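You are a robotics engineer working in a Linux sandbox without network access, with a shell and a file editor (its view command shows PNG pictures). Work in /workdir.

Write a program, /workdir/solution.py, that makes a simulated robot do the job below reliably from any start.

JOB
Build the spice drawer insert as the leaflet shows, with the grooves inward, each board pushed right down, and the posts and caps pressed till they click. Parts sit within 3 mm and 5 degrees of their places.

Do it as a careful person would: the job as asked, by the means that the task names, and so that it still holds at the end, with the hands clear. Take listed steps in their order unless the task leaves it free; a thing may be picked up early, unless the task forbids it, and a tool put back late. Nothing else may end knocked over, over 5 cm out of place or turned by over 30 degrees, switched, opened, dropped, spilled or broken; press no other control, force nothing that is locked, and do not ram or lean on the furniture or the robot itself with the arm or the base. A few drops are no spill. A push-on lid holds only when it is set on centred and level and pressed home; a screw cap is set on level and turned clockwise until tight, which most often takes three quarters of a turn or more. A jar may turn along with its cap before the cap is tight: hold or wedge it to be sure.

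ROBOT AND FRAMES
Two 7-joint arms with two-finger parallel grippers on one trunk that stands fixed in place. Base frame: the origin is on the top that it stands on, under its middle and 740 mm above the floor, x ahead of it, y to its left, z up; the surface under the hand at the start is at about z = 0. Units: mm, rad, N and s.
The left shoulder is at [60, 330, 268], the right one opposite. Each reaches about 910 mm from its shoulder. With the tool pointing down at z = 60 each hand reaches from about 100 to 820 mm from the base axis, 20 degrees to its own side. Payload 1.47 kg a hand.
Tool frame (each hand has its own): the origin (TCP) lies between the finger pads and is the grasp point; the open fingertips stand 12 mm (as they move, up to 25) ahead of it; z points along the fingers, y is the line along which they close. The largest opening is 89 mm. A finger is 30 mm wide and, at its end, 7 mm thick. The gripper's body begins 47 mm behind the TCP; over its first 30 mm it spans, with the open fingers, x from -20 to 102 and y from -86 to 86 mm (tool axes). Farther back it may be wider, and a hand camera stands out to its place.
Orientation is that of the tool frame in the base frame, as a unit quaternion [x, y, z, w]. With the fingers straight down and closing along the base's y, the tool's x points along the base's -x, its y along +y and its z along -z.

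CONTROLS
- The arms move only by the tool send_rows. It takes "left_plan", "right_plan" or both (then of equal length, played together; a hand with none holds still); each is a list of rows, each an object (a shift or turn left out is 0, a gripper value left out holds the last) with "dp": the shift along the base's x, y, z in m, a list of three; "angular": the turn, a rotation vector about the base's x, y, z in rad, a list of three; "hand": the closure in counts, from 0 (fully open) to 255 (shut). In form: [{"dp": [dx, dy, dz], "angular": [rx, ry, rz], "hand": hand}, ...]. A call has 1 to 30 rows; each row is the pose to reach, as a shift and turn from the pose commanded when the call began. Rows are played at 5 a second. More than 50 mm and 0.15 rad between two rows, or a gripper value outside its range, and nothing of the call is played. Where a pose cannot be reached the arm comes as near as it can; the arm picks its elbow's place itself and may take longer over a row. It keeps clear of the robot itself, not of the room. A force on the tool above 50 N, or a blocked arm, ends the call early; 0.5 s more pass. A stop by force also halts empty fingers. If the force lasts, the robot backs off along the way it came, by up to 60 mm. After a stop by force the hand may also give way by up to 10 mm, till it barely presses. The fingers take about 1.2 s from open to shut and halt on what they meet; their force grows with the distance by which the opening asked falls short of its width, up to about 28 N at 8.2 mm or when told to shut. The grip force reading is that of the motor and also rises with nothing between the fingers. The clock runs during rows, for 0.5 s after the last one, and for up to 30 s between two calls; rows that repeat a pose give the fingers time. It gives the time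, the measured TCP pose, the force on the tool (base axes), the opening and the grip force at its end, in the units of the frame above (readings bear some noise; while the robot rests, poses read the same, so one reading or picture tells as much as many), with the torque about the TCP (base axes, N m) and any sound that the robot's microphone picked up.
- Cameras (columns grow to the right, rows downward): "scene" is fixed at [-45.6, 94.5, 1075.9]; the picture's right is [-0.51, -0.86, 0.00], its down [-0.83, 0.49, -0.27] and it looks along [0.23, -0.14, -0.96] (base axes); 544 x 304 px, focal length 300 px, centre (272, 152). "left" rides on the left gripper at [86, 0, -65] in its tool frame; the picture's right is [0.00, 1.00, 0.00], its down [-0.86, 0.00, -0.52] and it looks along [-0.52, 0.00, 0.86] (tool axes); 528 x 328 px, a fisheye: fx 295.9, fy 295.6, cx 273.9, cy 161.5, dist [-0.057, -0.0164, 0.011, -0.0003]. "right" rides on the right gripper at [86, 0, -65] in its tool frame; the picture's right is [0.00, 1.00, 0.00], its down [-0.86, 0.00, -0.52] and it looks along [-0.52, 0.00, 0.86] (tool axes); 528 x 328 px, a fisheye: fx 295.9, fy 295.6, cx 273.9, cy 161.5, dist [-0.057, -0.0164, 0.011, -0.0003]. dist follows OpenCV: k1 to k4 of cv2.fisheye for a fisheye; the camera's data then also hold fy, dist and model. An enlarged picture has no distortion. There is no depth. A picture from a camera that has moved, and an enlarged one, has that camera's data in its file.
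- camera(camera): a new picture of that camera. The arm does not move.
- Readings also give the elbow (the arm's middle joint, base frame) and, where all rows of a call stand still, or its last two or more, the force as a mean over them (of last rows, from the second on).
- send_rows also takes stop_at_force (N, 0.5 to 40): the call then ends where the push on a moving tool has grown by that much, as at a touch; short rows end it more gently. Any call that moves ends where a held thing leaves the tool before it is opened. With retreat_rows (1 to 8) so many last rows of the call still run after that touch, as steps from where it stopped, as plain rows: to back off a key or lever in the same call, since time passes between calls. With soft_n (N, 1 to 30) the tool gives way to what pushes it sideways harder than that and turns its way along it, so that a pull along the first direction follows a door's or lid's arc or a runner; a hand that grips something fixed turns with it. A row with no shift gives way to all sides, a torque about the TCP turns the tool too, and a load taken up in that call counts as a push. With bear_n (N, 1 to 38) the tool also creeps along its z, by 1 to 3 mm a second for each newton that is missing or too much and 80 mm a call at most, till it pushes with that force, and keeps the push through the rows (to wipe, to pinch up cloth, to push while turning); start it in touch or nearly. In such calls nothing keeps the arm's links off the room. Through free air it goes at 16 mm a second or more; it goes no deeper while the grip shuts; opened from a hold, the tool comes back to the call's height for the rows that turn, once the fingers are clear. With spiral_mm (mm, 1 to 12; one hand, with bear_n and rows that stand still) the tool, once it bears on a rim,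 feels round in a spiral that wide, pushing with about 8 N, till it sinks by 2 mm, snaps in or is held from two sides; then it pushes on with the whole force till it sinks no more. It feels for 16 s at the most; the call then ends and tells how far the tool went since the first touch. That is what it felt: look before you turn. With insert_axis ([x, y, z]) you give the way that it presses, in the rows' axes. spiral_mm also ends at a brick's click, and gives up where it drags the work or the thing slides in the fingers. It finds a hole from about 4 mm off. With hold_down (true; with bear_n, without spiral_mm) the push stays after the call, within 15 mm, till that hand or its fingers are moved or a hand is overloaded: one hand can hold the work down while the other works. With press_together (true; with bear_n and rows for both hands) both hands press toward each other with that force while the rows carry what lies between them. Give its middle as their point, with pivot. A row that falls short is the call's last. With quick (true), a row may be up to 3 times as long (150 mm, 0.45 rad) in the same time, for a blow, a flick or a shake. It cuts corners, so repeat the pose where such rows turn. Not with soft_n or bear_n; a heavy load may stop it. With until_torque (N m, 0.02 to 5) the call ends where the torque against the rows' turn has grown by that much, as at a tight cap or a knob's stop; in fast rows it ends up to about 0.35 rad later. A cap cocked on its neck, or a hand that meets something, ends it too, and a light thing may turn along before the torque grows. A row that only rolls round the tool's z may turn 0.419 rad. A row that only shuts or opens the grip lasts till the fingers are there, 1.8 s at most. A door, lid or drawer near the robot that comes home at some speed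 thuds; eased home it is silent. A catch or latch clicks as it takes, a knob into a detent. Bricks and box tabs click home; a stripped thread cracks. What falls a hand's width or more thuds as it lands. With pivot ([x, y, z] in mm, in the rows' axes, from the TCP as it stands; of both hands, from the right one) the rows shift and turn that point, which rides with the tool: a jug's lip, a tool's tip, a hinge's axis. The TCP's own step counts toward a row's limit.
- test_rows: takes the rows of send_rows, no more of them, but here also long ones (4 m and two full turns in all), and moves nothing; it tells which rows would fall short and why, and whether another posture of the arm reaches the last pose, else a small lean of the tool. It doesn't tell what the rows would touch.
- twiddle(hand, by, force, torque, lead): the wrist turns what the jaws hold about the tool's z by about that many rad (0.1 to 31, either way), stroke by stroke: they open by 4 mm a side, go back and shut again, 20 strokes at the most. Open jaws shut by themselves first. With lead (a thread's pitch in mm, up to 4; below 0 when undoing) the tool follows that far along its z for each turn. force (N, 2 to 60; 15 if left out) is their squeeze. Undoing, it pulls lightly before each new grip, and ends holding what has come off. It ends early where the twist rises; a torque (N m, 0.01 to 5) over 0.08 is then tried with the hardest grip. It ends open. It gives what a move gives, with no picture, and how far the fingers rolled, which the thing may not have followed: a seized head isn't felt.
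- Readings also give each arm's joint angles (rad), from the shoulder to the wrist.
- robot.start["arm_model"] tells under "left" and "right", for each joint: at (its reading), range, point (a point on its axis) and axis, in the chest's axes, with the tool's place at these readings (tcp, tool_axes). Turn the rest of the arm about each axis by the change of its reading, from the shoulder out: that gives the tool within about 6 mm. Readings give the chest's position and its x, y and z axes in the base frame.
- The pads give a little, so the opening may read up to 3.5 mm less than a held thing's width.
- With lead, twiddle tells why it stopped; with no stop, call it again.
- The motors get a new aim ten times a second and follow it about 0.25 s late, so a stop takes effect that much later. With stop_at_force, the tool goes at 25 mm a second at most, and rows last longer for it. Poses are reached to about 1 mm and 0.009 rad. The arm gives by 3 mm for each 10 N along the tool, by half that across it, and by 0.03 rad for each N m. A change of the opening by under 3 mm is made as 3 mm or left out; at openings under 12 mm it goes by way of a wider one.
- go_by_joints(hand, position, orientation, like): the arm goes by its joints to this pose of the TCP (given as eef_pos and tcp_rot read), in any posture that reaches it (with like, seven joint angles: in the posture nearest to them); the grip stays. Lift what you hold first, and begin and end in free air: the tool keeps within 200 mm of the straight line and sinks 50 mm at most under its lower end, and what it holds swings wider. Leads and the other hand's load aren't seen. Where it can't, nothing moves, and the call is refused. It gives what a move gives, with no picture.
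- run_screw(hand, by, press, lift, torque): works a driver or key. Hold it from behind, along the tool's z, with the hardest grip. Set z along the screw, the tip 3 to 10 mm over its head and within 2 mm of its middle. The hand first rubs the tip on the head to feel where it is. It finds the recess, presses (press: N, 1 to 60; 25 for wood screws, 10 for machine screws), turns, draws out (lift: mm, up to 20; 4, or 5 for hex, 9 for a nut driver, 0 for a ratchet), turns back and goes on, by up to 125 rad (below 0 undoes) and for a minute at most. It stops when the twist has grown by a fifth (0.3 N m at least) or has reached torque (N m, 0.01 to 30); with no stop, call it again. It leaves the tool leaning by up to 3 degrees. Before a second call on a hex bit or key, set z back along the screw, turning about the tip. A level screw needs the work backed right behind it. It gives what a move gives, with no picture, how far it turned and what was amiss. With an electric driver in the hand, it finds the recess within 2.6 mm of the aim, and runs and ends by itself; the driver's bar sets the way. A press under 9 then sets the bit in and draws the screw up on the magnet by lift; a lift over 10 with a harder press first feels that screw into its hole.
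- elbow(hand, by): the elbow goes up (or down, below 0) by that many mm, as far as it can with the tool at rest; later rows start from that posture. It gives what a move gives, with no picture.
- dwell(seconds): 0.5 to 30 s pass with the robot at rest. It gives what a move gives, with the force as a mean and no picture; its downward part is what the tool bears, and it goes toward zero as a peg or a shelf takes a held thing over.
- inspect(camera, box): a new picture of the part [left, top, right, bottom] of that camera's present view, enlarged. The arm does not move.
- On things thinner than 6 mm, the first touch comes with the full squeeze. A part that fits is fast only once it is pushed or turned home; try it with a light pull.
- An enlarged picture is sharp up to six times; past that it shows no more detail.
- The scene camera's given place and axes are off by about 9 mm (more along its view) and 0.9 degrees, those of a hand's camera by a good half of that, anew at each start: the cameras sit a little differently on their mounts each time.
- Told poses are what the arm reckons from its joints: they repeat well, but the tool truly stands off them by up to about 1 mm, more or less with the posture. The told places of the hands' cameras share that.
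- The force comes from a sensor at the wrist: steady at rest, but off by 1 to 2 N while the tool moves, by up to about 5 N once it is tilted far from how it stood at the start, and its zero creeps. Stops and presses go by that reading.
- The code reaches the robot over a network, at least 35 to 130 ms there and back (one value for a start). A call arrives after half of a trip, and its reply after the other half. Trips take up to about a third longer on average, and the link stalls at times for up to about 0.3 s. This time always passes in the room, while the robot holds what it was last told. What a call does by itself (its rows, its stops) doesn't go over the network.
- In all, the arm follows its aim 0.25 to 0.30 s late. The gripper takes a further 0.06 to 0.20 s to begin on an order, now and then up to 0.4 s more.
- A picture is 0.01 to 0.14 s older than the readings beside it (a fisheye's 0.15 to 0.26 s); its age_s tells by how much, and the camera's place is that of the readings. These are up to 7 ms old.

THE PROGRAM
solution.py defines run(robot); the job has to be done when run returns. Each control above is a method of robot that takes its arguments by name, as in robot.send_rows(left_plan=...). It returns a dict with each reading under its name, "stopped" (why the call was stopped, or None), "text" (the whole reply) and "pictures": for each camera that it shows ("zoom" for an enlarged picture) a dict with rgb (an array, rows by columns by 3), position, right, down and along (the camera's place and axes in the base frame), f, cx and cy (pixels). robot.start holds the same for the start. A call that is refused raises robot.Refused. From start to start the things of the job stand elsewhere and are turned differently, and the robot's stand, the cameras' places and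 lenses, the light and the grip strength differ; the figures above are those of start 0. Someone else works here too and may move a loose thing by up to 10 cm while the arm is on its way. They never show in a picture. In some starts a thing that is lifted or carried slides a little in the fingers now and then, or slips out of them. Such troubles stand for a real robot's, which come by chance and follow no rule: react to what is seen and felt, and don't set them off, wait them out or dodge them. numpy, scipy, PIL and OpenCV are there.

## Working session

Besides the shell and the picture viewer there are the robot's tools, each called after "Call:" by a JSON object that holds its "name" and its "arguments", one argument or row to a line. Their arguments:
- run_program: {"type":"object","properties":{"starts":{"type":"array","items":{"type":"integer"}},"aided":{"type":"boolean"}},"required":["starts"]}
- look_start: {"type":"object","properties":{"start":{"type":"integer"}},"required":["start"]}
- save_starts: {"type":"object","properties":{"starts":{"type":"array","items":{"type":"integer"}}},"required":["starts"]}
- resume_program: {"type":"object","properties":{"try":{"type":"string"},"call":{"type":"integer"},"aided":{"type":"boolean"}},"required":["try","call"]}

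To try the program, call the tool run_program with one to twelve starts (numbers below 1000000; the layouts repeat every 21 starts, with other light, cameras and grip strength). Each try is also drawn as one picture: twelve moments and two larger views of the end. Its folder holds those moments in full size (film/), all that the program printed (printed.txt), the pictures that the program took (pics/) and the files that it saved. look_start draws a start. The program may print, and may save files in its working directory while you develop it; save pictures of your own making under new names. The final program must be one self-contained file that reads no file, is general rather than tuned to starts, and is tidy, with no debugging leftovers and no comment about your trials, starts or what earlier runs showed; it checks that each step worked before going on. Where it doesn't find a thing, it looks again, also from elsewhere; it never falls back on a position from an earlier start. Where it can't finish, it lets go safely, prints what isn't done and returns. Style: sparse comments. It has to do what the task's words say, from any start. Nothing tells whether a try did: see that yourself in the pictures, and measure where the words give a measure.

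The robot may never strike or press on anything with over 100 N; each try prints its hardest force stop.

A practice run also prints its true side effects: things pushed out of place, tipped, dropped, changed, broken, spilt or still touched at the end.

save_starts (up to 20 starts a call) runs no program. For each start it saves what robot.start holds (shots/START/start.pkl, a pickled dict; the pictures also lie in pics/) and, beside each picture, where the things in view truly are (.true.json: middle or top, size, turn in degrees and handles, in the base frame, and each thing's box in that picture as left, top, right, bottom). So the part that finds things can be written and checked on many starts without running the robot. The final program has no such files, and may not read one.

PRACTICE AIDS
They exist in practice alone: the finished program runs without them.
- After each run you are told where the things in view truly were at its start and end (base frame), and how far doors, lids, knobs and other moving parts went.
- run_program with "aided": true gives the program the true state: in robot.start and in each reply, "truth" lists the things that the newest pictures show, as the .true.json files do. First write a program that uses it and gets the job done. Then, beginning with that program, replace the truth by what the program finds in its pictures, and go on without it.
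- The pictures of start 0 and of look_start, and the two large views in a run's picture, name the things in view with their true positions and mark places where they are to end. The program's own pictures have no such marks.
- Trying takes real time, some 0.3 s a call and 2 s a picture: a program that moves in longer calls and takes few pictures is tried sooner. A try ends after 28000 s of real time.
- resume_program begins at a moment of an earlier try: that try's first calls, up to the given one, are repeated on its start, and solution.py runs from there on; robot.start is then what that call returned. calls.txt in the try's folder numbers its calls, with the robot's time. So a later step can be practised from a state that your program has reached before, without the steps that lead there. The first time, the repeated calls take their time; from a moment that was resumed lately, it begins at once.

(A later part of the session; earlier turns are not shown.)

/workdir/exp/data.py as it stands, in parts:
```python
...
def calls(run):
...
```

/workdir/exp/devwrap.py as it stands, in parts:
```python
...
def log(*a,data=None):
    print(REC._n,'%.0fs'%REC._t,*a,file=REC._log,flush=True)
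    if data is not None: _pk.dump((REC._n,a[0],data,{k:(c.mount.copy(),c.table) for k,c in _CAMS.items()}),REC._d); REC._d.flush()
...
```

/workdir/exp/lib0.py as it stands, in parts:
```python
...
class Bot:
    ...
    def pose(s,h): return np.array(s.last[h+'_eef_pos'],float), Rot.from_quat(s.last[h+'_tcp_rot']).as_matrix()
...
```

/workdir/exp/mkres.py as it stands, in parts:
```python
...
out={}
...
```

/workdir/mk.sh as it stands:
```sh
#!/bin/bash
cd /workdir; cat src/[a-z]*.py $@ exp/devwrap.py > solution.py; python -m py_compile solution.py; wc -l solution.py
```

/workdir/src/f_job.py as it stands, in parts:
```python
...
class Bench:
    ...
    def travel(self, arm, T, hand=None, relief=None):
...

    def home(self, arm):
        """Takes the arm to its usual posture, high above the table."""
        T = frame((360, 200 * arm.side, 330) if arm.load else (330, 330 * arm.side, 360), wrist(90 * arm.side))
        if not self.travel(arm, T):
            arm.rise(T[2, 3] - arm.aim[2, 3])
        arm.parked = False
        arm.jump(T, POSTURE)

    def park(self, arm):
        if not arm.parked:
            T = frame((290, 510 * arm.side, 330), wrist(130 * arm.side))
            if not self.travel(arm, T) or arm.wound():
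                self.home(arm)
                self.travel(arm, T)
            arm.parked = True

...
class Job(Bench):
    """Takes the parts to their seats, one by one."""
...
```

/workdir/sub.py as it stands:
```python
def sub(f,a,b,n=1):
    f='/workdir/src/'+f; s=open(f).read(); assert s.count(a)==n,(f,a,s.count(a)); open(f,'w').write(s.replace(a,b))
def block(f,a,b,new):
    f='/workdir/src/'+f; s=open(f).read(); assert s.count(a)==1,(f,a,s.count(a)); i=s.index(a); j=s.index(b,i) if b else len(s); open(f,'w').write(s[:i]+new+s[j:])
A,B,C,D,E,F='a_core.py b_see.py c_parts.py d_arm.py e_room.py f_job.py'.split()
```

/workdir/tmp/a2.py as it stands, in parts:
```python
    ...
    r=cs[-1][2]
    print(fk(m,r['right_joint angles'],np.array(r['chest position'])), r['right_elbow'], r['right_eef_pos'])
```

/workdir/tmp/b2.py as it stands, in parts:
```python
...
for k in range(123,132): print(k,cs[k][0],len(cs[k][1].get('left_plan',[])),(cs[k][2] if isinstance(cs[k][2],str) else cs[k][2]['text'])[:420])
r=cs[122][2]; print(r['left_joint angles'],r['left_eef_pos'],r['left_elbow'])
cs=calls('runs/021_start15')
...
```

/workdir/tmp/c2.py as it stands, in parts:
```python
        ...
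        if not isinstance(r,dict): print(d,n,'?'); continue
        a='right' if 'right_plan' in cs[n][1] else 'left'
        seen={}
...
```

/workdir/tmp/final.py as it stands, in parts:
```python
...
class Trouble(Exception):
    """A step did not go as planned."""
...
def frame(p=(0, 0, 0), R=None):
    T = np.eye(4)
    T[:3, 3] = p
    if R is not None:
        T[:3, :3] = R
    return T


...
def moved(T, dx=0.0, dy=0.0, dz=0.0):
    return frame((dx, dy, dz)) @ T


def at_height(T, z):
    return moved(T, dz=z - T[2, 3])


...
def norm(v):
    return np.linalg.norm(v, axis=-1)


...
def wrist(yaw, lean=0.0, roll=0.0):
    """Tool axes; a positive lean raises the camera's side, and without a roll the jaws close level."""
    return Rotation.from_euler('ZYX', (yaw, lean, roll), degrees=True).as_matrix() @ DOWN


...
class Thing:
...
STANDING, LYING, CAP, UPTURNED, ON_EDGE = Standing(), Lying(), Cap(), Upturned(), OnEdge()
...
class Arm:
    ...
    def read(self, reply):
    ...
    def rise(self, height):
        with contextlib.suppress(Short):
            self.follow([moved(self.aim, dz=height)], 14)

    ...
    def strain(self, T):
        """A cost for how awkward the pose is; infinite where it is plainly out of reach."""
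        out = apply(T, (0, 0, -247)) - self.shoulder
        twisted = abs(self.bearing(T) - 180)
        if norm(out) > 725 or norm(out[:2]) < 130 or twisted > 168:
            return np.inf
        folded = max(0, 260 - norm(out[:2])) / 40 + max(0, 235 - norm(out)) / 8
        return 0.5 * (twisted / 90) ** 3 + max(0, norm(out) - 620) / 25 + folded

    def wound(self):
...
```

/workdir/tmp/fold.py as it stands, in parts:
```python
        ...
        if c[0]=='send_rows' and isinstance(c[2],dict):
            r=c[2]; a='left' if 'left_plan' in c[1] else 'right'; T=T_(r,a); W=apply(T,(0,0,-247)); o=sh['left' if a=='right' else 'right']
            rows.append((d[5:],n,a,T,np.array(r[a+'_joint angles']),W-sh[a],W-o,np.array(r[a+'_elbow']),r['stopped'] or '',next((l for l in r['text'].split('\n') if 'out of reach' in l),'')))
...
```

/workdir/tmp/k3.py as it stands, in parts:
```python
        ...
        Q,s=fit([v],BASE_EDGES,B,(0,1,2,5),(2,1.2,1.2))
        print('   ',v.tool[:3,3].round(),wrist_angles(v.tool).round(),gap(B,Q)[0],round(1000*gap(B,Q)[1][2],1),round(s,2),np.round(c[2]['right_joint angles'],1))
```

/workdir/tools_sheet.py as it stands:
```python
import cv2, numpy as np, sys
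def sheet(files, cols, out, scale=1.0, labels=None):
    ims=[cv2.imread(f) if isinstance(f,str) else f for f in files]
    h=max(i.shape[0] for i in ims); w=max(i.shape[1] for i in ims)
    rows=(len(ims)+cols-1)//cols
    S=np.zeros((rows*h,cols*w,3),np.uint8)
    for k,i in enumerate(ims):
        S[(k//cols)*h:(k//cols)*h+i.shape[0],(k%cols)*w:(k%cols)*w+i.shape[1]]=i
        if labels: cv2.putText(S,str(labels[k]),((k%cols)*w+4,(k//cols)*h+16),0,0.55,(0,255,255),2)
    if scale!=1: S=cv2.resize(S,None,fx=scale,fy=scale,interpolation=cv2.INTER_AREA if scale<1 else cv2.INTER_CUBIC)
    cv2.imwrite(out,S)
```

```bash
cd /workdir && cat > tmp/ed64.py <<'E'
from sub import *
sub(D,'''        return 0.5 * (twisted / 90) ** 3 + max(0, norm(out) - 620) / 25 + folded
''','''        trapped = max(0, 190 - norm(out[:2] + (0, 2 * self.shoulder[1]))) / 1.5 * (out[2] < -30)
        return 0.5 * (twisted / 90) ** 3 + max(0, norm(out) - 620) / 25 + folded + trapped
''',1)
sub(F,'''        """Takes the arm to its usual posture, high above the table."""
        T = frame((360, 200 * arm.side, 330) if arm.load else (330, 330 * arm.side, 360), wrist(90 * arm.side))
        if not self.travel(arm, T):
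            arm.rise(T[2, 3] - arm.aim[2, 3])
''','''        """Takes the arm to its usual posture, high above the table. It changes posture only as far out in the open as it can get."""
        T = frame((360, 200 * arm.side, 330) if arm.load else (330, 330 * arm.side, 360), wrist(90 * arm.side))
        if not self.travel(arm, T) and not self.back_out(arm):
            arm.rise(T[2, 3] - arm.aim[2, 3])
''',1)
sub(F,'''    def home(self, arm):
''','''    def back_out(self, arm):
        """Takes the hand up without turning it, and away from the other arm if it is on that one's side; False if it cannot."""
        start, relief = arm.aim, self.relief()
        shifts = [(40, 160), (0, 240), (80, 80), (100, 0), (0, 0)] if start[1, 3] * arm.side < 0 else [(0, 0), (100, 0), (0, -100)]
        return any(self.travel(arm, at_height(moved(start, x, y * arm.side), z), None, relief)
                   for z in (360, 300, 240) if z > start[2, 3] - 30 for x, y in shifts)

    def home(self, arm):
''',1)
sub(F,'''                self.travel(arm, T)
            arm.parked = True
''','''                self.travel(arm, T)
            if arm.pose[1, 3] * arm.side < 150:
                raise Trouble(f'the {arm.name} arm is in the way')
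            arm.parked = True
''',1)
E
python tmp/ed64.py; ls runs/072_start41/ck_* | tr '\n' ' '; cat exp/mkres.py; grep -n "parked" src/f_job.py
```

```text
runs/072_start41/ck_1015.txt runs/072_start41/ck_1050.txt runs/072_start41/ck_1082.txt runs/072_start41/ck_138.txt runs/072_start41/ck_190.txt runs/072_start41/ck_231.txt runs/072_start41/ck_307.txt runs/072_start41/ck_463.txt runs/072_start41/ck_526.txt runs/072_start41/ck_574.txt runs/072_start41/ck_619.txt runs/072_start41/ck_666.txt runs/072_start41/ck_738.txt runs/072_start41/ck_783.txt runs/072_start41/ck_82.txt runs/072_start41/ck_836.txt runs/072_start41/ck_886.txt runs/072_start41/ck_934.txt runs/072_start41/ck_982.txt # mkres.py run:call ... : writes tmp/resume.py with the states at those calls (checkpoints or 'found' records)
exec(open('/workdir/exp/data.py').read())
import base64,zlib
out={}
for a in sys.argv[1:]:
    run,n=a.split(':'); run='runs/'+run; n=int(n)
    if os.path.exists(f'{run}/ck_{n}.txt'): s=open(f'{run}/ck_{n}.txt').read()
    else:
        f=open(run+'/data.pkl','rb')
        while True:
            r=pickle.load(f)
            if r[0]==n and isinstance(r[2],dict): break
        s=base64.b64encode(zlib.compress(pickle.dumps(r[2]))).decode()
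    cs=calls(run); k=n
    while 't' not in cs[k][2]: k-=1
    out[cs[k][2]['t']]=s; print(a,'resume at call',k,cs[k][0],cs[k][2]['t'])
open('tmp/resume.py','w').write('RESUME=%r\n'%out)
55:        arm.parked = False
102:        arm.parked = False
106:        if not arm.parked:
113:            arm.parked = True
750:            giver.parked = True
753:            giver.parked = False
910:            if not arm.parked:
935:                    places = [arm.pose[:2, 3] for arm in self.arms if not arm.parked]
```

```bash
cd /workdir && ./mk.sh && timeout 250 python -u exp/smoke.py runs/024_start9 82 2>&1 | tail -5; cat tmp/ed64.py | head -120
```

```text
2316 solution.py
ok 17 701 calls 11 s
from sub import *
sub(D,'''        return 0.5 * (twisted / 90) ** 3 + max(0, norm(out) - 620) / 25 + folded
''','''        trapped = max(0, 190 - norm(out[:2] + (0, 2 * self.shoulder[1]))) / 1.5 * (out[2] < -30)
        return 0.5 * (twisted / 90) ** 3 + max(0, norm(out) - 620) / 25 + folded + trapped
''',1)
sub(F,'''        """Takes the arm to its usual posture, high above the table."""
        T = frame((360, 200 * arm.side, 330) if arm.load else (330, 330 * arm.side, 360), wrist(90 * arm.side))
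        if not self.travel(arm, T):
            arm.rise(T[2, 3] - arm.aim[2, 3])
''','''        """Takes the arm to its usual posture, high above the table. It changes posture only as far out in the open as it can get."""
        T = frame((360, 200 * arm.side, 330) if arm.load else (330, 330 * arm.side, 360), wrist(90 * arm.side))
        if not self.travel(arm, T) and not self.back_out(arm):
            arm.rise(T[2, 3] - arm.aim[2, 3])
''',1)
sub(F,'''    def home(self, arm):
''','''    def back_out(self, arm):
        """Takes the hand up without turning it, and away from the other arm if it is on that one's side; False if it cannot."""
        start, relief = arm.aim, self.relief()
        shifts = [(40, 160), (0, 240), (80, 80), (100, 0), (0, 0)] if start[1, 3] * arm.side < 0 else [(0, 0), (100, 0), (0, -100)]
        return any(self.travel(arm, at_height(moved(start, x, y * arm.side), z), None, relief)
                   for z in (360, 300, 240) if z > start[2, 3] - 30 for x, y in shifts)

    def home(self, arm):
''',1)
sub(F,'''                self.travel(arm, T)
            arm.parked = True
''','''                self.travel(arm, T)
            if arm.pose[1, 3] * arm.side < 150:
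                raise Trouble(f'the {arm.name} arm is in the way')
            arm.parked = True
''',1)
```

```bash
cd /workdir && cat exp/x_entry.py | head -80; cat rs.sh; cat exp/devwrap.py
```

```text
# ---- harness: a held divider goes in and out again with errors added
def _build(job):
    arm=job.right; kind,seat=STEPS[len(job.fitted)]
    job.loose.remove(min((t for t in job.loose if t.kind is kind),key=lambda t:abs(t.pose[1,3]-(-485 if kind is SHORT_DIVIDER else YLONG))))
    arm.read(REC.start); arm.aim=arm.pose; arm.parked=False; job.left.read(REC.start); job.left.aim=job.left.pose; job.left.parked=True
    arm.load=Thing(kind,inv(pinch((0,0,-10),0,0))); arm.rise(45)
    pose=min((seat@t for t in kind.turns),key=lambda S:norm(gap(job.base@S,arm.pose@arm.load.pose)[1]))
    rng=np.random.default_rng(SEED)
    for k in range(TRIALS):
        e=rng.normal(size=3)*(1.1,0.9,0.3)*(k>0); log('TRIAL',k,e)
        try:
            goal=job.align(arm,pose,70); S=job.base@pose
            goal=S@flat(*e)@inv(S)@goal
            goal=Entry(arm,goal).run(0); ok=job.slide(arm,goal,S[:3,:3]); log('RESULT',ok)
        except Trouble as why: log('RESULT',why)
        if not arm.load: break
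        arm.follow([moved(arm.aim,dz=10)],5); log('pull',arm.force); arm.rise((job.base@pose@inv(arm.load.pose))[2,3]+72-arm.aim[2,3]); log('out',arm.force)
Job.build=_build; Job.finish=lambda job: None
SEED,TRIALS,YLONG=1,16,125
#!/bin/bash
# rs.sh extra.py|- run:call ... : build a solution that resumes at those checkpoints
cd /workdir; x=$1; shift; [ $x = - ] && x=; python exp/mkres.py $@ && ./mk.sh $x tmp/resume.py


# ---- dev wrapper
import pickle as _pk, time as _tm
np.set_printoptions(precision=2, suppress=True, linewidth=220, legacy='1.25')
class _Rec:
    def __init__(s, robot):
        s._r=robot; s.start=robot.start; s.Refused=robot.Refused; s._f=open('calls.pkl','wb'); s._n=0; s._t=0
        s._log=open('log.txt','w'); s._d=open('data.pkl','wb'); s._truth=None
        _pk.dump(('start',{},s._pack(robot.start)),s._f)
    def _pack(s,r):
        r=dict(r); r['pictures']={k:dict(p,rgb=cv2.imencode('.png',p['rgb'])[1]) for k,p in (r.get('pictures') or {}).items()}
        return r
    def __getattr__(s,name):
        fn=getattr(s._r,name)
        def call(**kw):
            s._n+=1
            try: r=fn(**kw)
            except s.Refused as e:
                _pk.dump((name,kw,str(e)),s._f); s._f.flush(); log('refused',name,e); raise
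            s._t=r.get('t',s._t); s._truth=r.get('truth') or s._truth
            if r.get('stopped') and 'as much as was asked' not in r['stopped']: log('STOP',r['stopped'])
            for l in r['text'].split('\n'):
                if name!='test_rows' and ('heard' in l or 'leant' in l or 'out of reach' in l): log('   ',l)
            _pk.dump((name,kw,s._pack(r)),s._f); s._f.flush()
            return r
        return call
def log(*a,data=None):
    print(REC._n,'%.0fs'%REC._t,*a,file=REC._log,flush=True)
    if data is not None: _pk.dump((REC._n,a[0],data,{k:(c.mount.copy(),c.table) for k,c in _CAMS.items()}),REC._d); REC._d.flush()
_CAMS={}
_init=Arm.__init__
def _arm_init(self,robot,name): _init(self,robot,name); _CAMS[name]=self.camera
Arm.__init__=_arm_init
_run=run
def run(robot):
    global REC
    REC=_Rec(robot); t=_tm.time(); c=_tm.process_time()
    try: _run(REC)
    finally: log('real %.0f s, cpu %.0f s'%(_tm.time()-t,_tm.process_time()-c))
import base64 as _b64, zlib as _zl
_KINDS=[STANDING,LYING,CAP,*BOARDS,UPTURNED,ON_EDGE]
def _things(l): return [(-1-BOARDS.index(t.kind.board),t.pose@t.kind.body[0][0]@inv(t.kind.board.body[0][0])) if isinstance(t.kind,Fallen) else (_KINDS.index(t.kind),t.pose) for t in l]
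def _thing(k,T): return astray(BOARDS[-1-k],T) if k<0 else Thing(_KINDS[k],T)
def _state(job):
    return dict(n=REC._n,settled=job.settled,base=job.base,ground=job.ground,loose=_things(job.loose),fitted=_things(job.fitted),doubt=job.fitted[-1].doubt if job.fitted else 0,trail=job.trail,
        arms=[dict(camera=dict(a.camera.__dict__),**{k:getattr(a,k) for k in ('offset','looks','aim','parked','pose','shoulder')}) for a in job.arms])
_step=Job.step
def _ck(self,*a):
    if not any(x.load for x in self.arms) and len(self.fitted)<len(STEPS):
        open('ck_%d.txt'%REC._n,'wb').write(_b64.b64encode(_zl.compress(_pk.dumps(_state(self)))))
    if len(self.fitted)<len(STEPS): log('STEP',len(self.fitted),STEPS[len(self.fitted)][0].name)
    return _step(self,*a)
Job.step=_ck
if 'RESUME' in globals():
    def _prep(self):
        s=_pk.loads(_zl.decompress(_b64.b64decode(RESUME[min(RESUME,key=lambda t:abs(t-REC.start.get('t',0)))]))); REC._n=s['n']
        self.base,self.ground=s['base'],s['ground']; self.settled=s.get('settled',s['base'])
        self.loose=[_thing(k,T) for k,T in s['loose']]; self.fitted=[Thing(_KINDS[k],T) for k,T in s['fitted']]
        if self.fitted: self.fitted[-1].doubt=s.get('doubt',3*(s['n']==1025))
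        self.trail=s.get('trail',[])
        for a,d in zip(self.arms,s['arms']): a.camera.__dict__.update(d.pop('camera')); a.__dict__.update(d)
        _pk.dump(('skip',s['n'],None),REC._f)
    _build=Job.build
    def _b(self): _prep(self); self.ready=True; _build(self)
    Job.build=_b
    _init2=Arm.__init__
    def _arm_init2(self,robot,name):
        robot.start.setdefault('arm_model',{k:{'point':[[0,0,0]]} for k in ('left','right')}); robot.start.setdefault('chest position',[0,0,0])
        _init2(self,robot,name)
    Arm.__init__=_arm_init2
_look=Arm.look
def _look2(arm):
    v=_look(arm); tr=REC._truth
    if arm.load and tr:
        T=v.tool@arm.load.pose; k=arm.load.kind; c=apply(T@k.body[0][0],(0,0,0))
        t=min(tr,key=lambda t:norm(np.array(t['centre'])-c)); d=np.array(t['centre'])-c
        if norm(d)<40: log('held',k.name,np.round(d@v.tool[:3,:3]).astype(int),'yaw',round(wrap(t['yaw']-yaw_of(T),90)),'tilt',t['tilt'])
    return v
Arm.look=_look2
```

```bash
cd /workdir && ls runs | grep 072 | head -14; ls runs/072_start41 | head -30; awk '$1>=395 && $1<=440' runs/072_start41/log.txt | cut -c1-200 | head -50; sed -n 405,425p runs/072_start41/calls.txt | cut -c1-200
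```

```text
072_start21
072_start39
072_start40
072_start41
072_start76
072_start77
072_start80
072_start81
072_start82
072_start83
072_start84
072_start85
calls.pkl
calls.txt
ck_1015.txt
ck_1050.txt
ck_1082.txt
ck_138.txt
ck_190.txt
ck_231.txt
ck_307.txt
ck_463.txt
ck_526.txt
ck_574.txt
ck_619.txt
ck_666.txt
ck_738.txt
ck_783.txt
ck_82.txt
ck_836.txt
ck_886.txt
ck_934.txt
ck_982.txt
data.pkl
film
film.png
log.txt
pics
printed.txt
solution.py
401 464s grip post 22 22.0 [-0.13 -0.39  0.02] [ 0.2 -0.5  0.8]
407 476s     left hand out of reach, approached as far as the arm can: row 1
408 479s lower 20.8 [-0.2 -0.9  0.7] [0.07 0.06 0.03] False
410 481s     left hand out of reach, approached as far as the arm can: row 5 (row 5: the arm would meet the other arm; short by 4.0 mm and 0.0 rad)
416 483s     left hand out of reach, approached as far as the arm can: row 1 (row 1: the arm would meet the other arm; short by 13.0 mm and 0.0 rad)
417 485s STOP stopped (right hand): the arm was blocked (upper arm on the other arm); the commanded pose is now the measured one
417 485s     the left wrist leant on something, up to 30 N
423 485s plan right post 0 [0.  0.6 0. ] [ 309. -272.] [153.  -0.  -0.] [-177.   -0.   -0.]
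425 488s     the right upper arm leant on something, up to 8 N
428 489s examine post 0 None
428 489s SETBACK a post is not where it was
435 503s     left hand out of reach, approached as far as the arm can: row 1
405 470.1 s send_rows
406 474.7 s send_rows
407 475.8 s elbow
408 478.6 s send_rows
409 479.9 s send_rows
410 481.4 s send_rows
411 481.6 s test_rows
412 481.7 s test_rows
413 481.9 s test_rows
414 482.1 s test_rows
415 482.2 s test_rows
416 483.0 s send_rows
417 484.6 s go_by_joints
418 484.7 s test_rows
419 484.8 s test_rows
420 484.9 s test_rows
421 485.0 s test_rows
422 485.1 s test_rows
423 485.2 s test_rows
424 485.3 s test_rows
425 488.3 s send_rows
```

```bash
cd /workdir && grep -n "def \|^class " src/f_job.py | head -120
```

```text
16:class Bench:
19:    def __init__(self, robot):
24:    def busy(self):
27:    def boxes(self, base=None, but=None):
31:    def solids(self, but=None):
34:    def relief(self, but=None):
37:    def go(self, arm, T, hand=None):
45:    def above(self, arm, T, height, hand, least):
51:    def travel(self, arm, T, hand=None, relief=None):
63:    def way(self, arm, T, opening, load, relief, lead=(), then=()):
83:    def approach(self, arm, T, opening, load, relief, lead=()):
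90:    def back_out(self, arm):
97:    def home(self, arm):
105:    def park(self, arm):
115:    def wake(self):
122:    def visit(self, arm, T, relief):
127:    def tour(self, arm, poses, insist=False):
144:    def survey(self, turn):
148:    def get_to_know(self, turn):
168:    def ring(self, point, turn):
174:    def overlook(self, arm, turn):
179:    def missing(self):
183:    def take_stock(self, turn):
201:    def seek(self, views):
219:    def fit_base(self, views, T, reaches):
227:    def find_base(self, views):
243:    def floor(self, kind, T):
249:    def inland(self, point, shift):
255:    def ground_at(self, T, reach):
259:    def note(self, views, boards=()):
276:    def track(self, view):
289:    def examine(self, arm, thing):
321:class Entry:
327:    def __init__(self, arm, goal):
338:    def tool(self, state):
343:    def move(self, *states):
347:    def bears(self, end):
353:    def probe(self, end, aside, down, strides):
369:    def abut(self):
378:    def run(self, further):
411:class Job(Bench):
414:    def __init__(self, robot):
418:    def ranked(self, arm, relief, items, grip, opening):
424:    def holds(self, arm, relief, sources, grasp):
431:    def mark(arm, grasp):
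434:    def plan(self, things, targets):
465:    def lifted(thing):
468:    def choose(self, kind, targets):
480:    def pick(self, kind, targets):
511:    def grasp(self, arm, thing, grasp, **options):
528:    def touch(self, arm, thing, points, depth, shift=(0, 0, 0)):
544:    def ways_out(self, thing, headings, lengths):
562:    def drag(self, thing):
596:    def room(point, relief):
602:    def hover(self, arm, targets, grip, opening, height, hand=None):
616:    def bring(self, arm, targets, height):
620:    def seats(self, kind, seat):
623:    def spots(self, kind, near_to, count, cork=True):
633:    def places(self, kind, near_to):
638:    def align(self, arm, seat, height):
661:    def lower(self, arm, goal, force, step=5):
667:    def rub(self, arm, middle, radius, start):
673:    def sink(self, arm, kind, goal):
685:    def slide(self, arm, goal, axes):
698:    def yielded(self, arm, dz, drift=np.zeros(2)):
703:    def press(self, arm, force, lowest):
717:    def release(self, arm, height=70):
725:    def put_down(self, arm, targets=None):
740:    def hand_over(self, giver):
760:    def recover(self, thing):
769:    def stand_post(self):
775:    def turn_cap(self, kind):
781:    def level(self, arm):
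801:    def fitting(self, arm, thing):
809:    def fit_board(self, kind, seat):
824:    def fit_small(self, kind, seat):
844:    def press_home(self, thing):
865:    def pushes(self, arm, wanted):
871:        def room(T):
874:        def clear(T):
890:    def make_room(self, arm):
907:    def withdraw(self):
915:    def persist(self, action):
939:    def step(self):
954:    def undone(self):
957:    def build(self):
966:    def finish(self):
976:def run(robot):
```

```bash
cd /workdir && sed -n 16,126p src/f_job.py; sed -n 717,780p src/f_job.py
```

```text
class Bench:
    """Knows where things are, and moves the hands among them."""

    def __init__(self, robot):
        self.arms = self.left, self.right = Arm(robot, 'left'), Arm(robot, 'right')
        self.ground = ground_heights(self.arms)
        self.base, self.loose, self.fitted, self.trail = None, [], [], []

    def busy(self):
        return next((arm for arm in self.arms if arm.load), None)

    def boxes(self, base=None, but=None):
        base = self.base if base is None else base
        return [b for things, T in ((self.loose, np.eye(4)), (self.fitted, base)) for thing in things if thing is not but for b in thing.boxes(T)]

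    def solids(self, but=None):
        return [] if self.base is None else self.boxes(but=but) + posed(self.base, BASE_BODY)

    def relief(self, but=None):
        return Relief(self.ground, self.solids(but))

    def go(self, arm, T, hand=None):
        """Takes a hand, with what it holds, over everything to the pose."""
        self.park(self.arms[arm is self.left])
        if not self.travel(arm, T, hand):
            self.home(arm)
            if not self.travel(arm, T, hand):
                raise Trouble('there is no clear way')

    def above(self, arm, T, height, hand, least):
        """Takes a hand over the pose: to the height and opening that are wished, or else to those that were tested."""
        self.park(self.arms[arm is self.left])
        if not self.travel(arm, moved(T, dz=height), hand):
            self.go(arm, moved(T, dz=HOVER), least)

    def travel(self, arm, T, hand=None, relief=None):
        path = self.way(arm, T, max(arm.width, hand or 0), arm.load, relief or self.relief())
        if not path:
            return False
        arm.parked = False
        try:
            arm.follow(path, hand=hand)
        except Short:
            return False
        arm.lift_elbow()
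        return True

    def way(self, arm, T, opening, load, relief, lead=(), then=()):
        """A clear path to the pose that the arm can follow, between a lead and a sequel if they are given, or None.

        A cap, which would roll away if it fell far, stays as low as it can.
        """
        A, low = lead[-1] if lead else arm.aim, load and isinstance(load.kind, Cap)
        load = skin(load.boxes(), 6) if load else np.zeros((0, 3))
        wide = [at_height(arm.outward(Q, 340), max(Q[2, 3], 200)) for Q in (A, T)]
        ahead = [at_height(moved(Q, dx=max(0, 240 - Q[0, 3])), max(Q[2, 3], 150)) for Q in (A, T)]
        for via, delay in (([], 0), (wide, 0), ([], 0.3), (wide, 0.4), (ahead, 0))[:4 + (min(A[0, 3], T[0, 3]) < 150)]:
            poses = [Q for a, b in zip([A] + via, via + [T]) for Q in arm.swing(a, b, delay)]
            if low and not via:
                poses[:-1] = [at_height(Q, min(Q[2, 3], A[2, 3])) for Q in poses[:-1]]
            path = relief.over(poses, [np.r_[arm.points(Q, opening), apply(moved(Q, dz=-SAG), load)] for Q in poses])
            if path:
                verdict = arm.reaches([*lead, *thinned(path, 30 - len(lead) - len(then)), *then], opening)
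                if verdict is not None:
                    return path if verdict else None
        return None

    def approach(self, arm, T, opening, load, relief, lead=()):
        """A few poses that lead over to the pose, down to it and up again, or None if the arm has no leeway there."""
        inward = (arm.shoulder - T[:3, 3]) * (1, 1, 0)
        then = [moved(T, *(4 * inward / norm(inward) - (0, 0, 2))), moved(T, dz=HOVER)]
        path = self.way(arm, then[-1], opening, load, relief, lead, then)
        return path and thinned(path, 10) + then

    def back_out(self, arm):
        """Takes the hand up without turning it, and away from the other arm if it is on that one's side; False if it cannot."""
        start, relief = arm.aim, self.relief()
        shifts = [(40, 160), (0, 240), (80, 80), (100, 0), (0, 0)] if start[1, 3] * arm.side < 0 else [(0, 0), (100, 0), (0, -100)]
        return any(self.travel(arm, at_height(moved(start, x, y * arm.side), z), None, relief)
                   for z in (360, 300, 240) if z > start[2, 3] - 30 for x, y in shifts)

    def home(self, arm):
        """Takes the arm to its usual posture, high above the table. It changes posture only as far out in the open as it can get."""
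        T = frame((360, 200 * arm.side, 330) if arm.load else (330, 330 * arm.side, 360), wrist(90 * arm.side))
        if not self.travel(arm, T) and not self.back_out(arm):
            arm.rise(T[2, 3] - arm.aim[2, 3])
        arm.parked = False
        arm.jump(T, POSTURE)

    def park(self, arm):
        if not arm.parked:
            T = frame((290, 510 * arm.side, 330), wrist(130 * arm.side))
            if not self.travel(arm, T) or arm.wound():
                self.home(arm)
                self.travel(arm, T)
            if arm.pose[1, 3] * arm.side < 150:
                raise Trouble(f'the {arm.name} arm is in the way')
            arm.parked = True

    def wake(self):
        for arm in self.arms:
            x, y, _ = arm.pose[:3, 3]
            arm.follow([frame((min(x, 380), y, 370), arm.pose[:3, :3])], 45, hand=OPEN)
        for arm in self.arms:
            arm.jump(frame((330, 330 * arm.side, 350), wrist(90 * arm.side)), POSTURE)

    def visit(self, arm, T, relief):
        """Takes the hand to the pose if it can be there."""
        hand = None if arm.load else OPEN
        return arm.strain(T) + relief.crowding(arm.points(T, OPEN)) < np.inf and self.travel(arm, T, hand, relief)

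    def release(self, arm, height=70):
        arm.load = None
        for _ in range(3):
            if arm.force[2] > 8:
                self.yielded(arm, (arm.force[2] - 3) / 5)
        arm.open_to(min(arm.width + 9.5, OPEN))
        arm.rise(height)

    def put_down(self, arm, targets=None):
        """Sets the load down on one of the targets, or as it is on a free place close by."""
        kind = arm.load.kind
        choice = self.hover(arm, targets or self.places(kind, arm.pose), inv(arm.load.pose), arm.width + 9, 45)
        if self.lower(arm, moved(choice.tool, dz=-18), 2.5) > 55:
            raise Trouble(f'a {kind.name} met something on its way down')
        if not isinstance(kind, Small):
            self.press(arm, 10, choice.tool[2, 3] - 20)
        if isinstance(kind, Fallen) and kind.inverted:
            self.release(arm, 12)
            arm.follow([moved(arm.aim, *(35 * arm.aim[:3, 1] + (0, 0, 12)))], 5, hand=40)
            raise Lost(f'a {kind.name} that was upside down has been laid flat')
        self.loose.append(choice.tag)
        self.release(arm)

    def hand_over(self, giver):
        """Turns a board that is held by its edges upright in the air, where the other hand takes it by its faces."""
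        taker, board, held = self.arms[giver is self.left], giver.load.kind.board, giver.load.pose @ giver.load.kind.straight
        point = np.array([390, -230 * giver.side, 220])
        out = np.degrees(np.arctan2(*(point - giver.shoulder)[1::-1]))
        self.go(giver, max((frame(point, wrist(out - roll, 0, roll)) for roll in (90, -90)), key=lambda T: (T @ held)[2, 2]))
        thing = astray(board, giver.pose @ held)
        grasps = [Grasp(abs(x) / 30, pinch((x, 0, board.height - 10), yaw, 0), board.width, 28, 1)
                  for x in np.arange(-70, 71, 10) for yaw in (0, 180) if norm(apply(thing.pose, (x, 0, 0))[:2] - point[:2]) > 58]
        try:
            giver.parked = True
            grasp = self.hover(taker, [(g.cost, thing.pose @ g.pose, g) for g in grasps], np.eye(4), 28, 110, 28).tag
        finally:
            giver.parked = False
        self.grasp(taker, thing, grasp, soft_n=4)
        giver.load = None
        giver.open_to(giver.width + 20)
        giver.follow([giver.aim @ frame((0, 0, -100))], 14)
        return taker

    def recover(self, thing):
        """Takes up a board that lies astray and sets it down upright, or at least flat in the open."""
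        kind = thing.kind
        arm = self.pick(kind, self.lifted(thing))
        if kind.flat and kind.square and arm.width > kind.board.height - 5 and self.tried['hand over'] < 3:
            self.tried['hand over'] += 1
            arm = self.hand_over(arm)
        self.put_down(arm)

    def stand_post(self):
        """Lifts a lying post and stands it on the base's cork, or lays it there if the hand cannot turn it up."""
        targets = [(k / 50, T @ LYING.upright, Thing(STANDING, T)) for k, T in enumerate(self.spots(STANDING, self.base, 36))]
        targets += [(20, T, Thing(LYING, T)) for T in self.spots(LYING, self.base, 12)]
        self.put_down(self.pick(LYING, targets), targets)

    def turn_cap(self, kind):
        """Lifts a cap that isn't the right way up and sets it down a quarter turn nearer to that."""
        cap = self.busy().pose if self.busy() else next(thing.pose for thing in self.loose if thing.kind is kind)
        targets = [(k / 24, T @ kind.tipped, Thing(RIGHTED[kind], T)) for k, T in enumerate(self.spots(RIGHTED[kind], cap, 120, False))]
        self.put_down(self.pick(kind, targets), targets)
```

```bash
cd /workdir && cat > exp/x_trap.py <<'EOF'


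# ---- harness: escape from a low pose across the body
def _hb(job):
    for a in job.arms: a.read(REC.start); a.aim=a.pose
    job.left.parked=False; job.right.parked=True; job.left.load=None
    log('loose',[(t.kind.name,t.kind is LYING,t.pose[:2,3]) for t in job.loose if t.kind in (LYING,STANDING)])
    lying=[t for t in job.loose if t.kind is LYING]
    if lying: job.loose.remove(lying[-1])
    job.loose.append(Thing(STANDING,frame((309,-272,job.base[2,3]+0))))
    log('left at',job.left.pose[:3,3],'right at',job.right.pose[:3,3])
    try: job.park(job.left); log('parked',job.left.pose[:3,3])
    except Trouble as why: log('TROUBLE',why)
Job.build=_hb; Job.finish=lambda job: None
EOF
grep -n "def frame" -A6 src/a_core.py; grep -n "def spots" -A10 src/f_job.py; ./rs.sh exp/x_trap.py 072_start41:307
```

```text
44:def frame(p=(0, 0, 0), R=None):
45-    T = np.eye(4)
46-    T[:3, 3] = p
47-    if R is not None:
48-        T[:3, :3] = R
49-    return T
50-
623:    def spots(self, kind, near_to, count, cork=True):
624-        """Free places for a part, each in twelve turns: on the cork or on the table, whichever is wished for first."""
625-        relief, body = self.relief(), skin(posed(kind.rest, kind.body), 8)
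626-        body = np.concatenate([body + (x, y, 2) for x, y in rect(18, 18)] + [body + (0, 0, 2)])
627-        inner = [self.base @ flat(x, y) for y in (0, 45, -45) for x in (0, 50, -50, 85, -85)]
628-        outer = sorted((flat(x, y) for x in range(180, 520, 40) for y in range(-660, 330, 40)), key=lambda T: norm(gap(T, near_to)[0]))
629-        poses = (T @ flat(0, 0, yaw) for T in (inner + outer if cork else outer + inner) for yaw in range(0, 360, 30))
630-        free = (T @ kind.rest for T in poses if relief.depth(apply(T, body * (1, 1, 0) + (0, 0, 2)), 2) < 0)
631-        return list(itertools.islice(free, count))
632-
633-    def places(self, kind, near_to):
072_start41:307 resume at call 307 send_rows 384.0
2331 solution.py
```

Call:
{"name": "resume_program", "arguments": {
  "try": "072_start41",
  "call": 410
}}

```text
start 41: the program ran to its end; ended at 494 s after 57 calls; force stops 0; side effects: none; picture: runs/073_start41/film.png
truly, at the start (base frame, mm): insert base middle [304.0, -187.0, 6.0], turned -86.0 degrees; long side middle [310.0, 55.0, 28.0], turned 0.0 degrees; short side middle [275.0, -380.0, 28.0], turned 0.0 degrees; long divider middle [310.0, 125.0, 25.0], turned 0.0 degrees; long side middle [310.0, 20.0, 28.0], turned 0.0 degrees; short side middle [275.0, -415.0, 28.0], turned -180.0 degrees; long divider middle [310.0, 90.0, 25.0], turned 0.0 degrees; short divider middle [275.0, -450.0, 25.0], turned 0.0 degrees; short divider middle [275.0, -485.0, 25.0], turned 0.0 degrees; short divider middle [275.0, -520.0, 25.0], turned 0.0 degrees; corner post middle [65.0, 202.0, 11.0], turned -126.0 degrees; post cap middle [84.0, -550.0, 8.0], turned -61.0 degrees; corner post middle [152.0, 267.0, 11.0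], turned 174.0 degrees; post cap middle [242.0, -624.0, 8.0], turned 162.0 degrees; corner post middle [235.0, 275.0, 11.0], turned 103.0 degrees; post cap middle [338.0, -588.0, 8.0], turned 118.0 degrees
truly, at the end (base frame, mm): insert base middle [303.0, -187.0, 6.0], turned -86.0 degrees; long side middle [310.0, 55.0, 28.0], turned 0.0 degrees; short side middle [275.0, -380.0, 28.0], turned 0.0 degrees; long divider middle [310.0, 125.0, 25.0], turned 0.0 degrees; long side middle [310.0, 20.0, 28.0], turned 0.0 degrees; short side middle [275.0, -415.0, 28.0], turned -180.0 degrees; long divider middle [310.0, 90.0, 25.0], turned 0.0 degrees; short divider middle [275.0, -450.0, 25.0], turned 0.0 degrees; short divider middle [275.0, -485.0, 25.0], turned 0.0 degrees; short divider middle [275.0, -520.0, 25.0], turned 0.0 degrees; corner post middle [307.0, -273.0, 50.0], turned 153.0 degrees; post cap middle [84.0, -550.0, 8.0], turned -61.0 degrees; corner post middle [406.0, -316.0, 39.0], turned -87.0 degrees; post cap middle [242.0, -624.0, 8.0], turned 162.0 degrees; corner post middle [217.0, -328.0, 39.0], turned 4.0 degrees; post cap middle [338.0, -588.0, 8.0], turned 118.0 degrees
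```

```bash
cd /workdir && cat runs/073_start41/log.txt | cut -c1-220; tail -25 runs/073_start41/calls.txt
```

```text
307 0s loose [('post', True, array([ 66.  , 200.07]))]
307 0s left at [ 291.37 -263.45  130.12] right at [ 289.55 -510.3   330.1 ]
361 488s     left hand out of reach, approached as far as the arm can: row 1 (row 1: the arm would meet the other arm; short by 13.0 mm and 0.0 rad)
364 494s parked [290.77 510.45 329.52]
364 494s real 20 s, cpu 1 s
443 485.0 s test_rows
444 485.1 s test_rows
445 485.2 s test_rows
446 485.3 s test_rows
447 485.4 s test_rows
448 485.5 s test_rows
449 485.6 s test_rows
450 485.7 s test_rows
451 485.8 s test_rows
452 485.9 s test_rows
453 486.0 s test_rows
454 486.1 s test_rows
455 486.2 s test_rows
456 486.3 s test_rows
457 486.5 s test_rows
458 486.6 s test_rows
459 486.6 s test_rows
460 486.7 s test_rows
461 486.8 s test_rows
462 486.9 s test_rows
463 487.0 s test_rows
464 487.8 s send_rows
465 491.5 s go_by_joints
466 491.6 s test_rows
467 493.6 s send_rows
```

```bash
cd /workdir && cat tmp/q1.py | head -30; python tmp/q1.py 072_start41 409 425 | cut -c1-330; echo; python tmp/q1.py 073_start41 308 365 | cut -c1-260 | awk 'NR<8 || NR>50'
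```

```text
exec(open('/workdir/exp/data.py').read())
cs=calls(glob.glob('runs/'+sys.argv[1])[0])
for n in range(int(sys.argv[2]),int(sys.argv[3])+1):
    c=cs[n]
    if c[0] in('test_rows',): continue
    r=c[2]
    if not isinstance(r,dict): print(n,c[0],r); continue
    for a in ('left','right'):
        if a+'_plan' in c[1] or c[1].get('hand')==a or c[1].get('camera')==a:
            p=c[1].get(a+'_plan')
            T=frame(r[a+'_eef_pos'],Rotation.from_quat(r[a+'_tcp_rot']).as_matrix())
            print(n,c[0],a,len(p) if p else '',p[-1].get('hand','') if p else '',{k:v for k,v in c[1].items() if 'plan' not in k and k not in('camera','hand','box','like','orientation')},r[a+'_eef_pos'],np.round(wrist_angles(T)),'F',r[a+'_ft_force'],'T',r[a+'_wrist_torque'],'w',r[a+'_grip_width'],(r.get('stopped') or '')[:70],[l for l in r['text'].split('\n') if 'heard' in l])
409 send_rows left 1 164 {} [291.2, -263.4, 64.1] [153.  68.   0.] F [0.0, -0.8, 0.5] T [0.08, 0.05, 0.04] w 31.9  []
410 send_rows left 5  {} [291.0, -263.0, 129.6] [153.  68.   0.] F [0.2, -0.6, 0.2] T [0.05, 0.02, 0.01] w 31.9  []
416 send_rows left 17  {} [291.0, -263.1, 129.5] [153.  68.   0.] F [0.2, -0.8, 0.1] T [0.06, 0.01, 0.02] w 31.9  []
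417 go_by_joints left   {'position': [330.0, 330.0, 360.0]} [326.6, -271.0, 108.4] [137.  56.  -8.] F [0.3, -1.6, 3.3] T [-0.02, -0.02, 0.04] w 31.9 stopped (right hand): the arm was blocked (upper arm on the other arm) []
425 send_rows right 12 0 {} [312.3, -279.7, 153.2] [153.  -1.  -3.] F [4.7, -31.2, 20.6] T [1.76, 0.47, 0.01] w 88.9  []

361 send_rows left 17  {} [291.1, -263.1, 129.5] [153.  68.   0.] F [0.2, -0.6, 0.2] T [0.06, 0.01, 0.0] w 31.9  []
362 go_by_joints left   {'position': [330.0, 330.0, 360.0]} [329.0, 330.1, 360.6] [90.  0. -0.] F [-0.2, -0.5, 0.3] T [0.1, -0.03, -0.02] w 31.9  []
364 send_rows left 7  {} [290.5, 510.9, 329.0] [130.   0.  -0.] F [0.0, -0.1, -0.3] T [0.06, 0.01, -0.01] w 31.9  []Traceback (most recent call last):
  File "/workdir/tmp/q1.py", line 4, in <module>
    c=cs[n]
      ~~^^^
IndexError: list index out of range
```

```bash
cd /workdir && cat > tmp/q9.py <<'EOF'
exec(open('/workdir/exp/data.py').read())
cs=calls(glob.glob('runs/'+sys.argv[1])[0])
for n in range(int(sys.argv[2]),int(sys.argv[3])+1):
    c=cs[n]
    if c[0]!='test_rows': continue
    p=c[1].get('left_plan') or c[1].get('right_plan')
    t=c[2]['text'] if isinstance(c[2],dict) else c[2]
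    print(n,len(p),np.round(np.array(p[0].get('dp',[0,0,0]))*1000),np.round(np.array(p[-1].get('dp',[0,0,0]))*1000),t.replace('\n',' ')[:230])
EOF
python tmp/q9.py 073_start41 308 360 | awk 'NR<=6 || NR%4==0'; python - <<'EOF'
exec(open('/workdir/exp/data.py').read().replace('sys.argv','[]'))
cs=calls('runs/072_start41')
r=cs[416][2]
for k in ('left_elbow','right_elbow','left_joint angles','right_joint angles'): print(k,r[k])
EOF
```

```text
308 29 [0. 0. 0.] [ -1. 773. 200.] left hand would fall short: row 25, 26, 27, 28, 29 (row 25: joint 6, 7 at its end (1 is at the shoulder); short by 32.0 mm and 0.052 rad; another posture of the arm reaches the last pose)
309 30 [ 0.  0. 13.] [ -1. 773. 200.] left hand would fall short: row 1, 2, 3, 4, 5, 6, 7, 24, 25, 26, 27, 28, 29, 30 (row 1: the arm would meet the other arm; short by 13.0 mm and 0.0 rad; another posture of the arm reaches the last pose)
310 24 [0. 0. 0.] [ 39. 593. 230.] left hand would fall short: row 20, 21, 22, 23, 24 (row 20: joint 6, 7 at its end (1 is at the shoulder); short by 21.0 mm and 0.052 rad; another posture of the arm reaches the last pose)
311 30 [ 0.  0. 13.] [ 39. 593. 230.] left hand would fall short: row 1, 2, 3, 4, 5, 6, 7, 8, 21, 22, 23, 24, 25, 26, 27, 28, 29, 30 (row 1: the arm would meet the other arm; short by 13.0 mm and 0.0 rad; another posture of the arm reaches the last pose)
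312 30 [ 0.  0. 13.] [ 39. 593. 230.] left hand would fall short: row 1, 2, 3, 4, 5, 6, 18, 19, 20, 21, 22, 23, 24, 25, 26, 27, 28, 29, 30 (row 1: the arm would meet the other arm; short by 13.0 mm and 0.0 rad; another posture of the arm reaches the last pose)
313 12 [ 0.  0. 13.] [ 40. 160. 230.] left hand would fall short: row 1, 2, 3, 4, 5, 6, 7, 8, 9, 10, 11, 12 (row 1: the arm would meet the other arm; short by 13.0 mm and 0.0 rad; another posture of the arm reaches the last pose)
315 12 [ 0.  0. 13.] [ 40. 160. 230.] left hand would fall short: row 1, 2, 3, 4, 5, 6, 7, 8, 9, 10, 11, 12 (row 1: the arm would meet the other arm; short by 13.0 mm and 0.0 rad; another posture of the arm reaches the last pose)
319 11 [ 0.  0. 16.] [ 80.  80. 230.] left hand would fall short: row 1, 2, 3, 4, 5, 6, 7, 8, 9, 10, 11 (row 1: the arm would meet the other arm; short by 15.0 mm and 0.0 rad; another posture of the arm reaches the last pose)
323 11 [ 0.  0. 16.] [100.   0. 230.] left hand would fall short: row 1, 2, 3, 4, 5, 6, 7, 8, 9, 10, 11 (row 1: the arm would meet the other arm; short by 15.0 mm and 0.0 rad; another posture of the arm reaches the last pose)
327 10 [ 0.  0. 19.] [  0.   0. 230.] left hand would fall short: row 1, 2, 3, 4, 5, 6, 7, 8, 9, 10 (row 1: the arm would meet the other arm; short by 19.0 mm and 0.0 rad; another posture of the arm reaches the last pose)
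331 10 [ 0.  0. 11.] [ 40. 160. 170.] left hand would fall short: row 1, 2, 3, 4, 5, 6, 7 (row 1: the arm would meet the other arm; short by 11.0 mm and 0.0 rad; another posture of the arm reaches the last pose)
335 9 [ 0.  0. 14.] [ 80.  80. 170.] left hand would fall short: row 1, 2, 3, 4, 5, 6, 7, 8, 9 (row 1: the arm would meet the other arm; short by 14.0 mm and 0.0 rad; another posture of the arm reaches the last pose)
339 9 [ 0.  0. 14.] [100.   0. 170.] left hand would fall short: row 1, 2, 3, 4, 5, 6, 7, 8, 9 (row 1: the arm would meet the other arm; short by 14.0 mm and 0.0 rad; another posture of the arm reaches the last pose)
343 8 [ 0.  0. 18.] [  0.   0. 170.] left hand would fall short: row 1, 2, 3, 4, 5, 6, 7, 8 (row 1: the arm would meet the other arm; short by 18.0 mm and 0.0 rad; another posture of the arm reaches the last pose)
347 9 [0. 0. 6.] [ 40. 160. 110.] left hand would fall short: row 1 (row 1: the arm would meet the other arm; short by 6.0 mm and 0.0 rad; another posture of the arm reaches the last pose)
351 8 [0. 0. 8.] [ 80.  80. 110.] left hand would fall short: row 1, 2, 3, 4, 5, 6, 7, 8 (row 1: the arm would meet the other arm; short by 8.0 mm and 0.0 rad; another posture of the arm reaches the last pose)
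355 7 [ 0.  0. 12.] [100.   0. 110.] left hand would fall short: row 1, 2, 3, 4, 5, 6, 7 (row 1: the arm would meet the other arm; short by 12.0 mm and 0.0 rad; another posture of the arm reaches the last pose)
359 6 [ 0.  0. 17.] [  0.   0. 110.] left hand would fall short: row 1, 2, 3, 4, 5, 6 (row 1: the arm would meet the other arm; short by 17.0 mm and 0.0 rad; another posture of the arm reaches the last pose)
left_elbow [31.0, 67.0, 404.1]
right_elbow [-91.0, -323.1, 524.9]
left_joint angles [1.71, 0.922, -0.147, 1.634, 1.51, -0.929, -0.627]
right_joint angles [-0.164, -0.696, -0.346, 2.306, -0.218, 1.504, -1.297]
```

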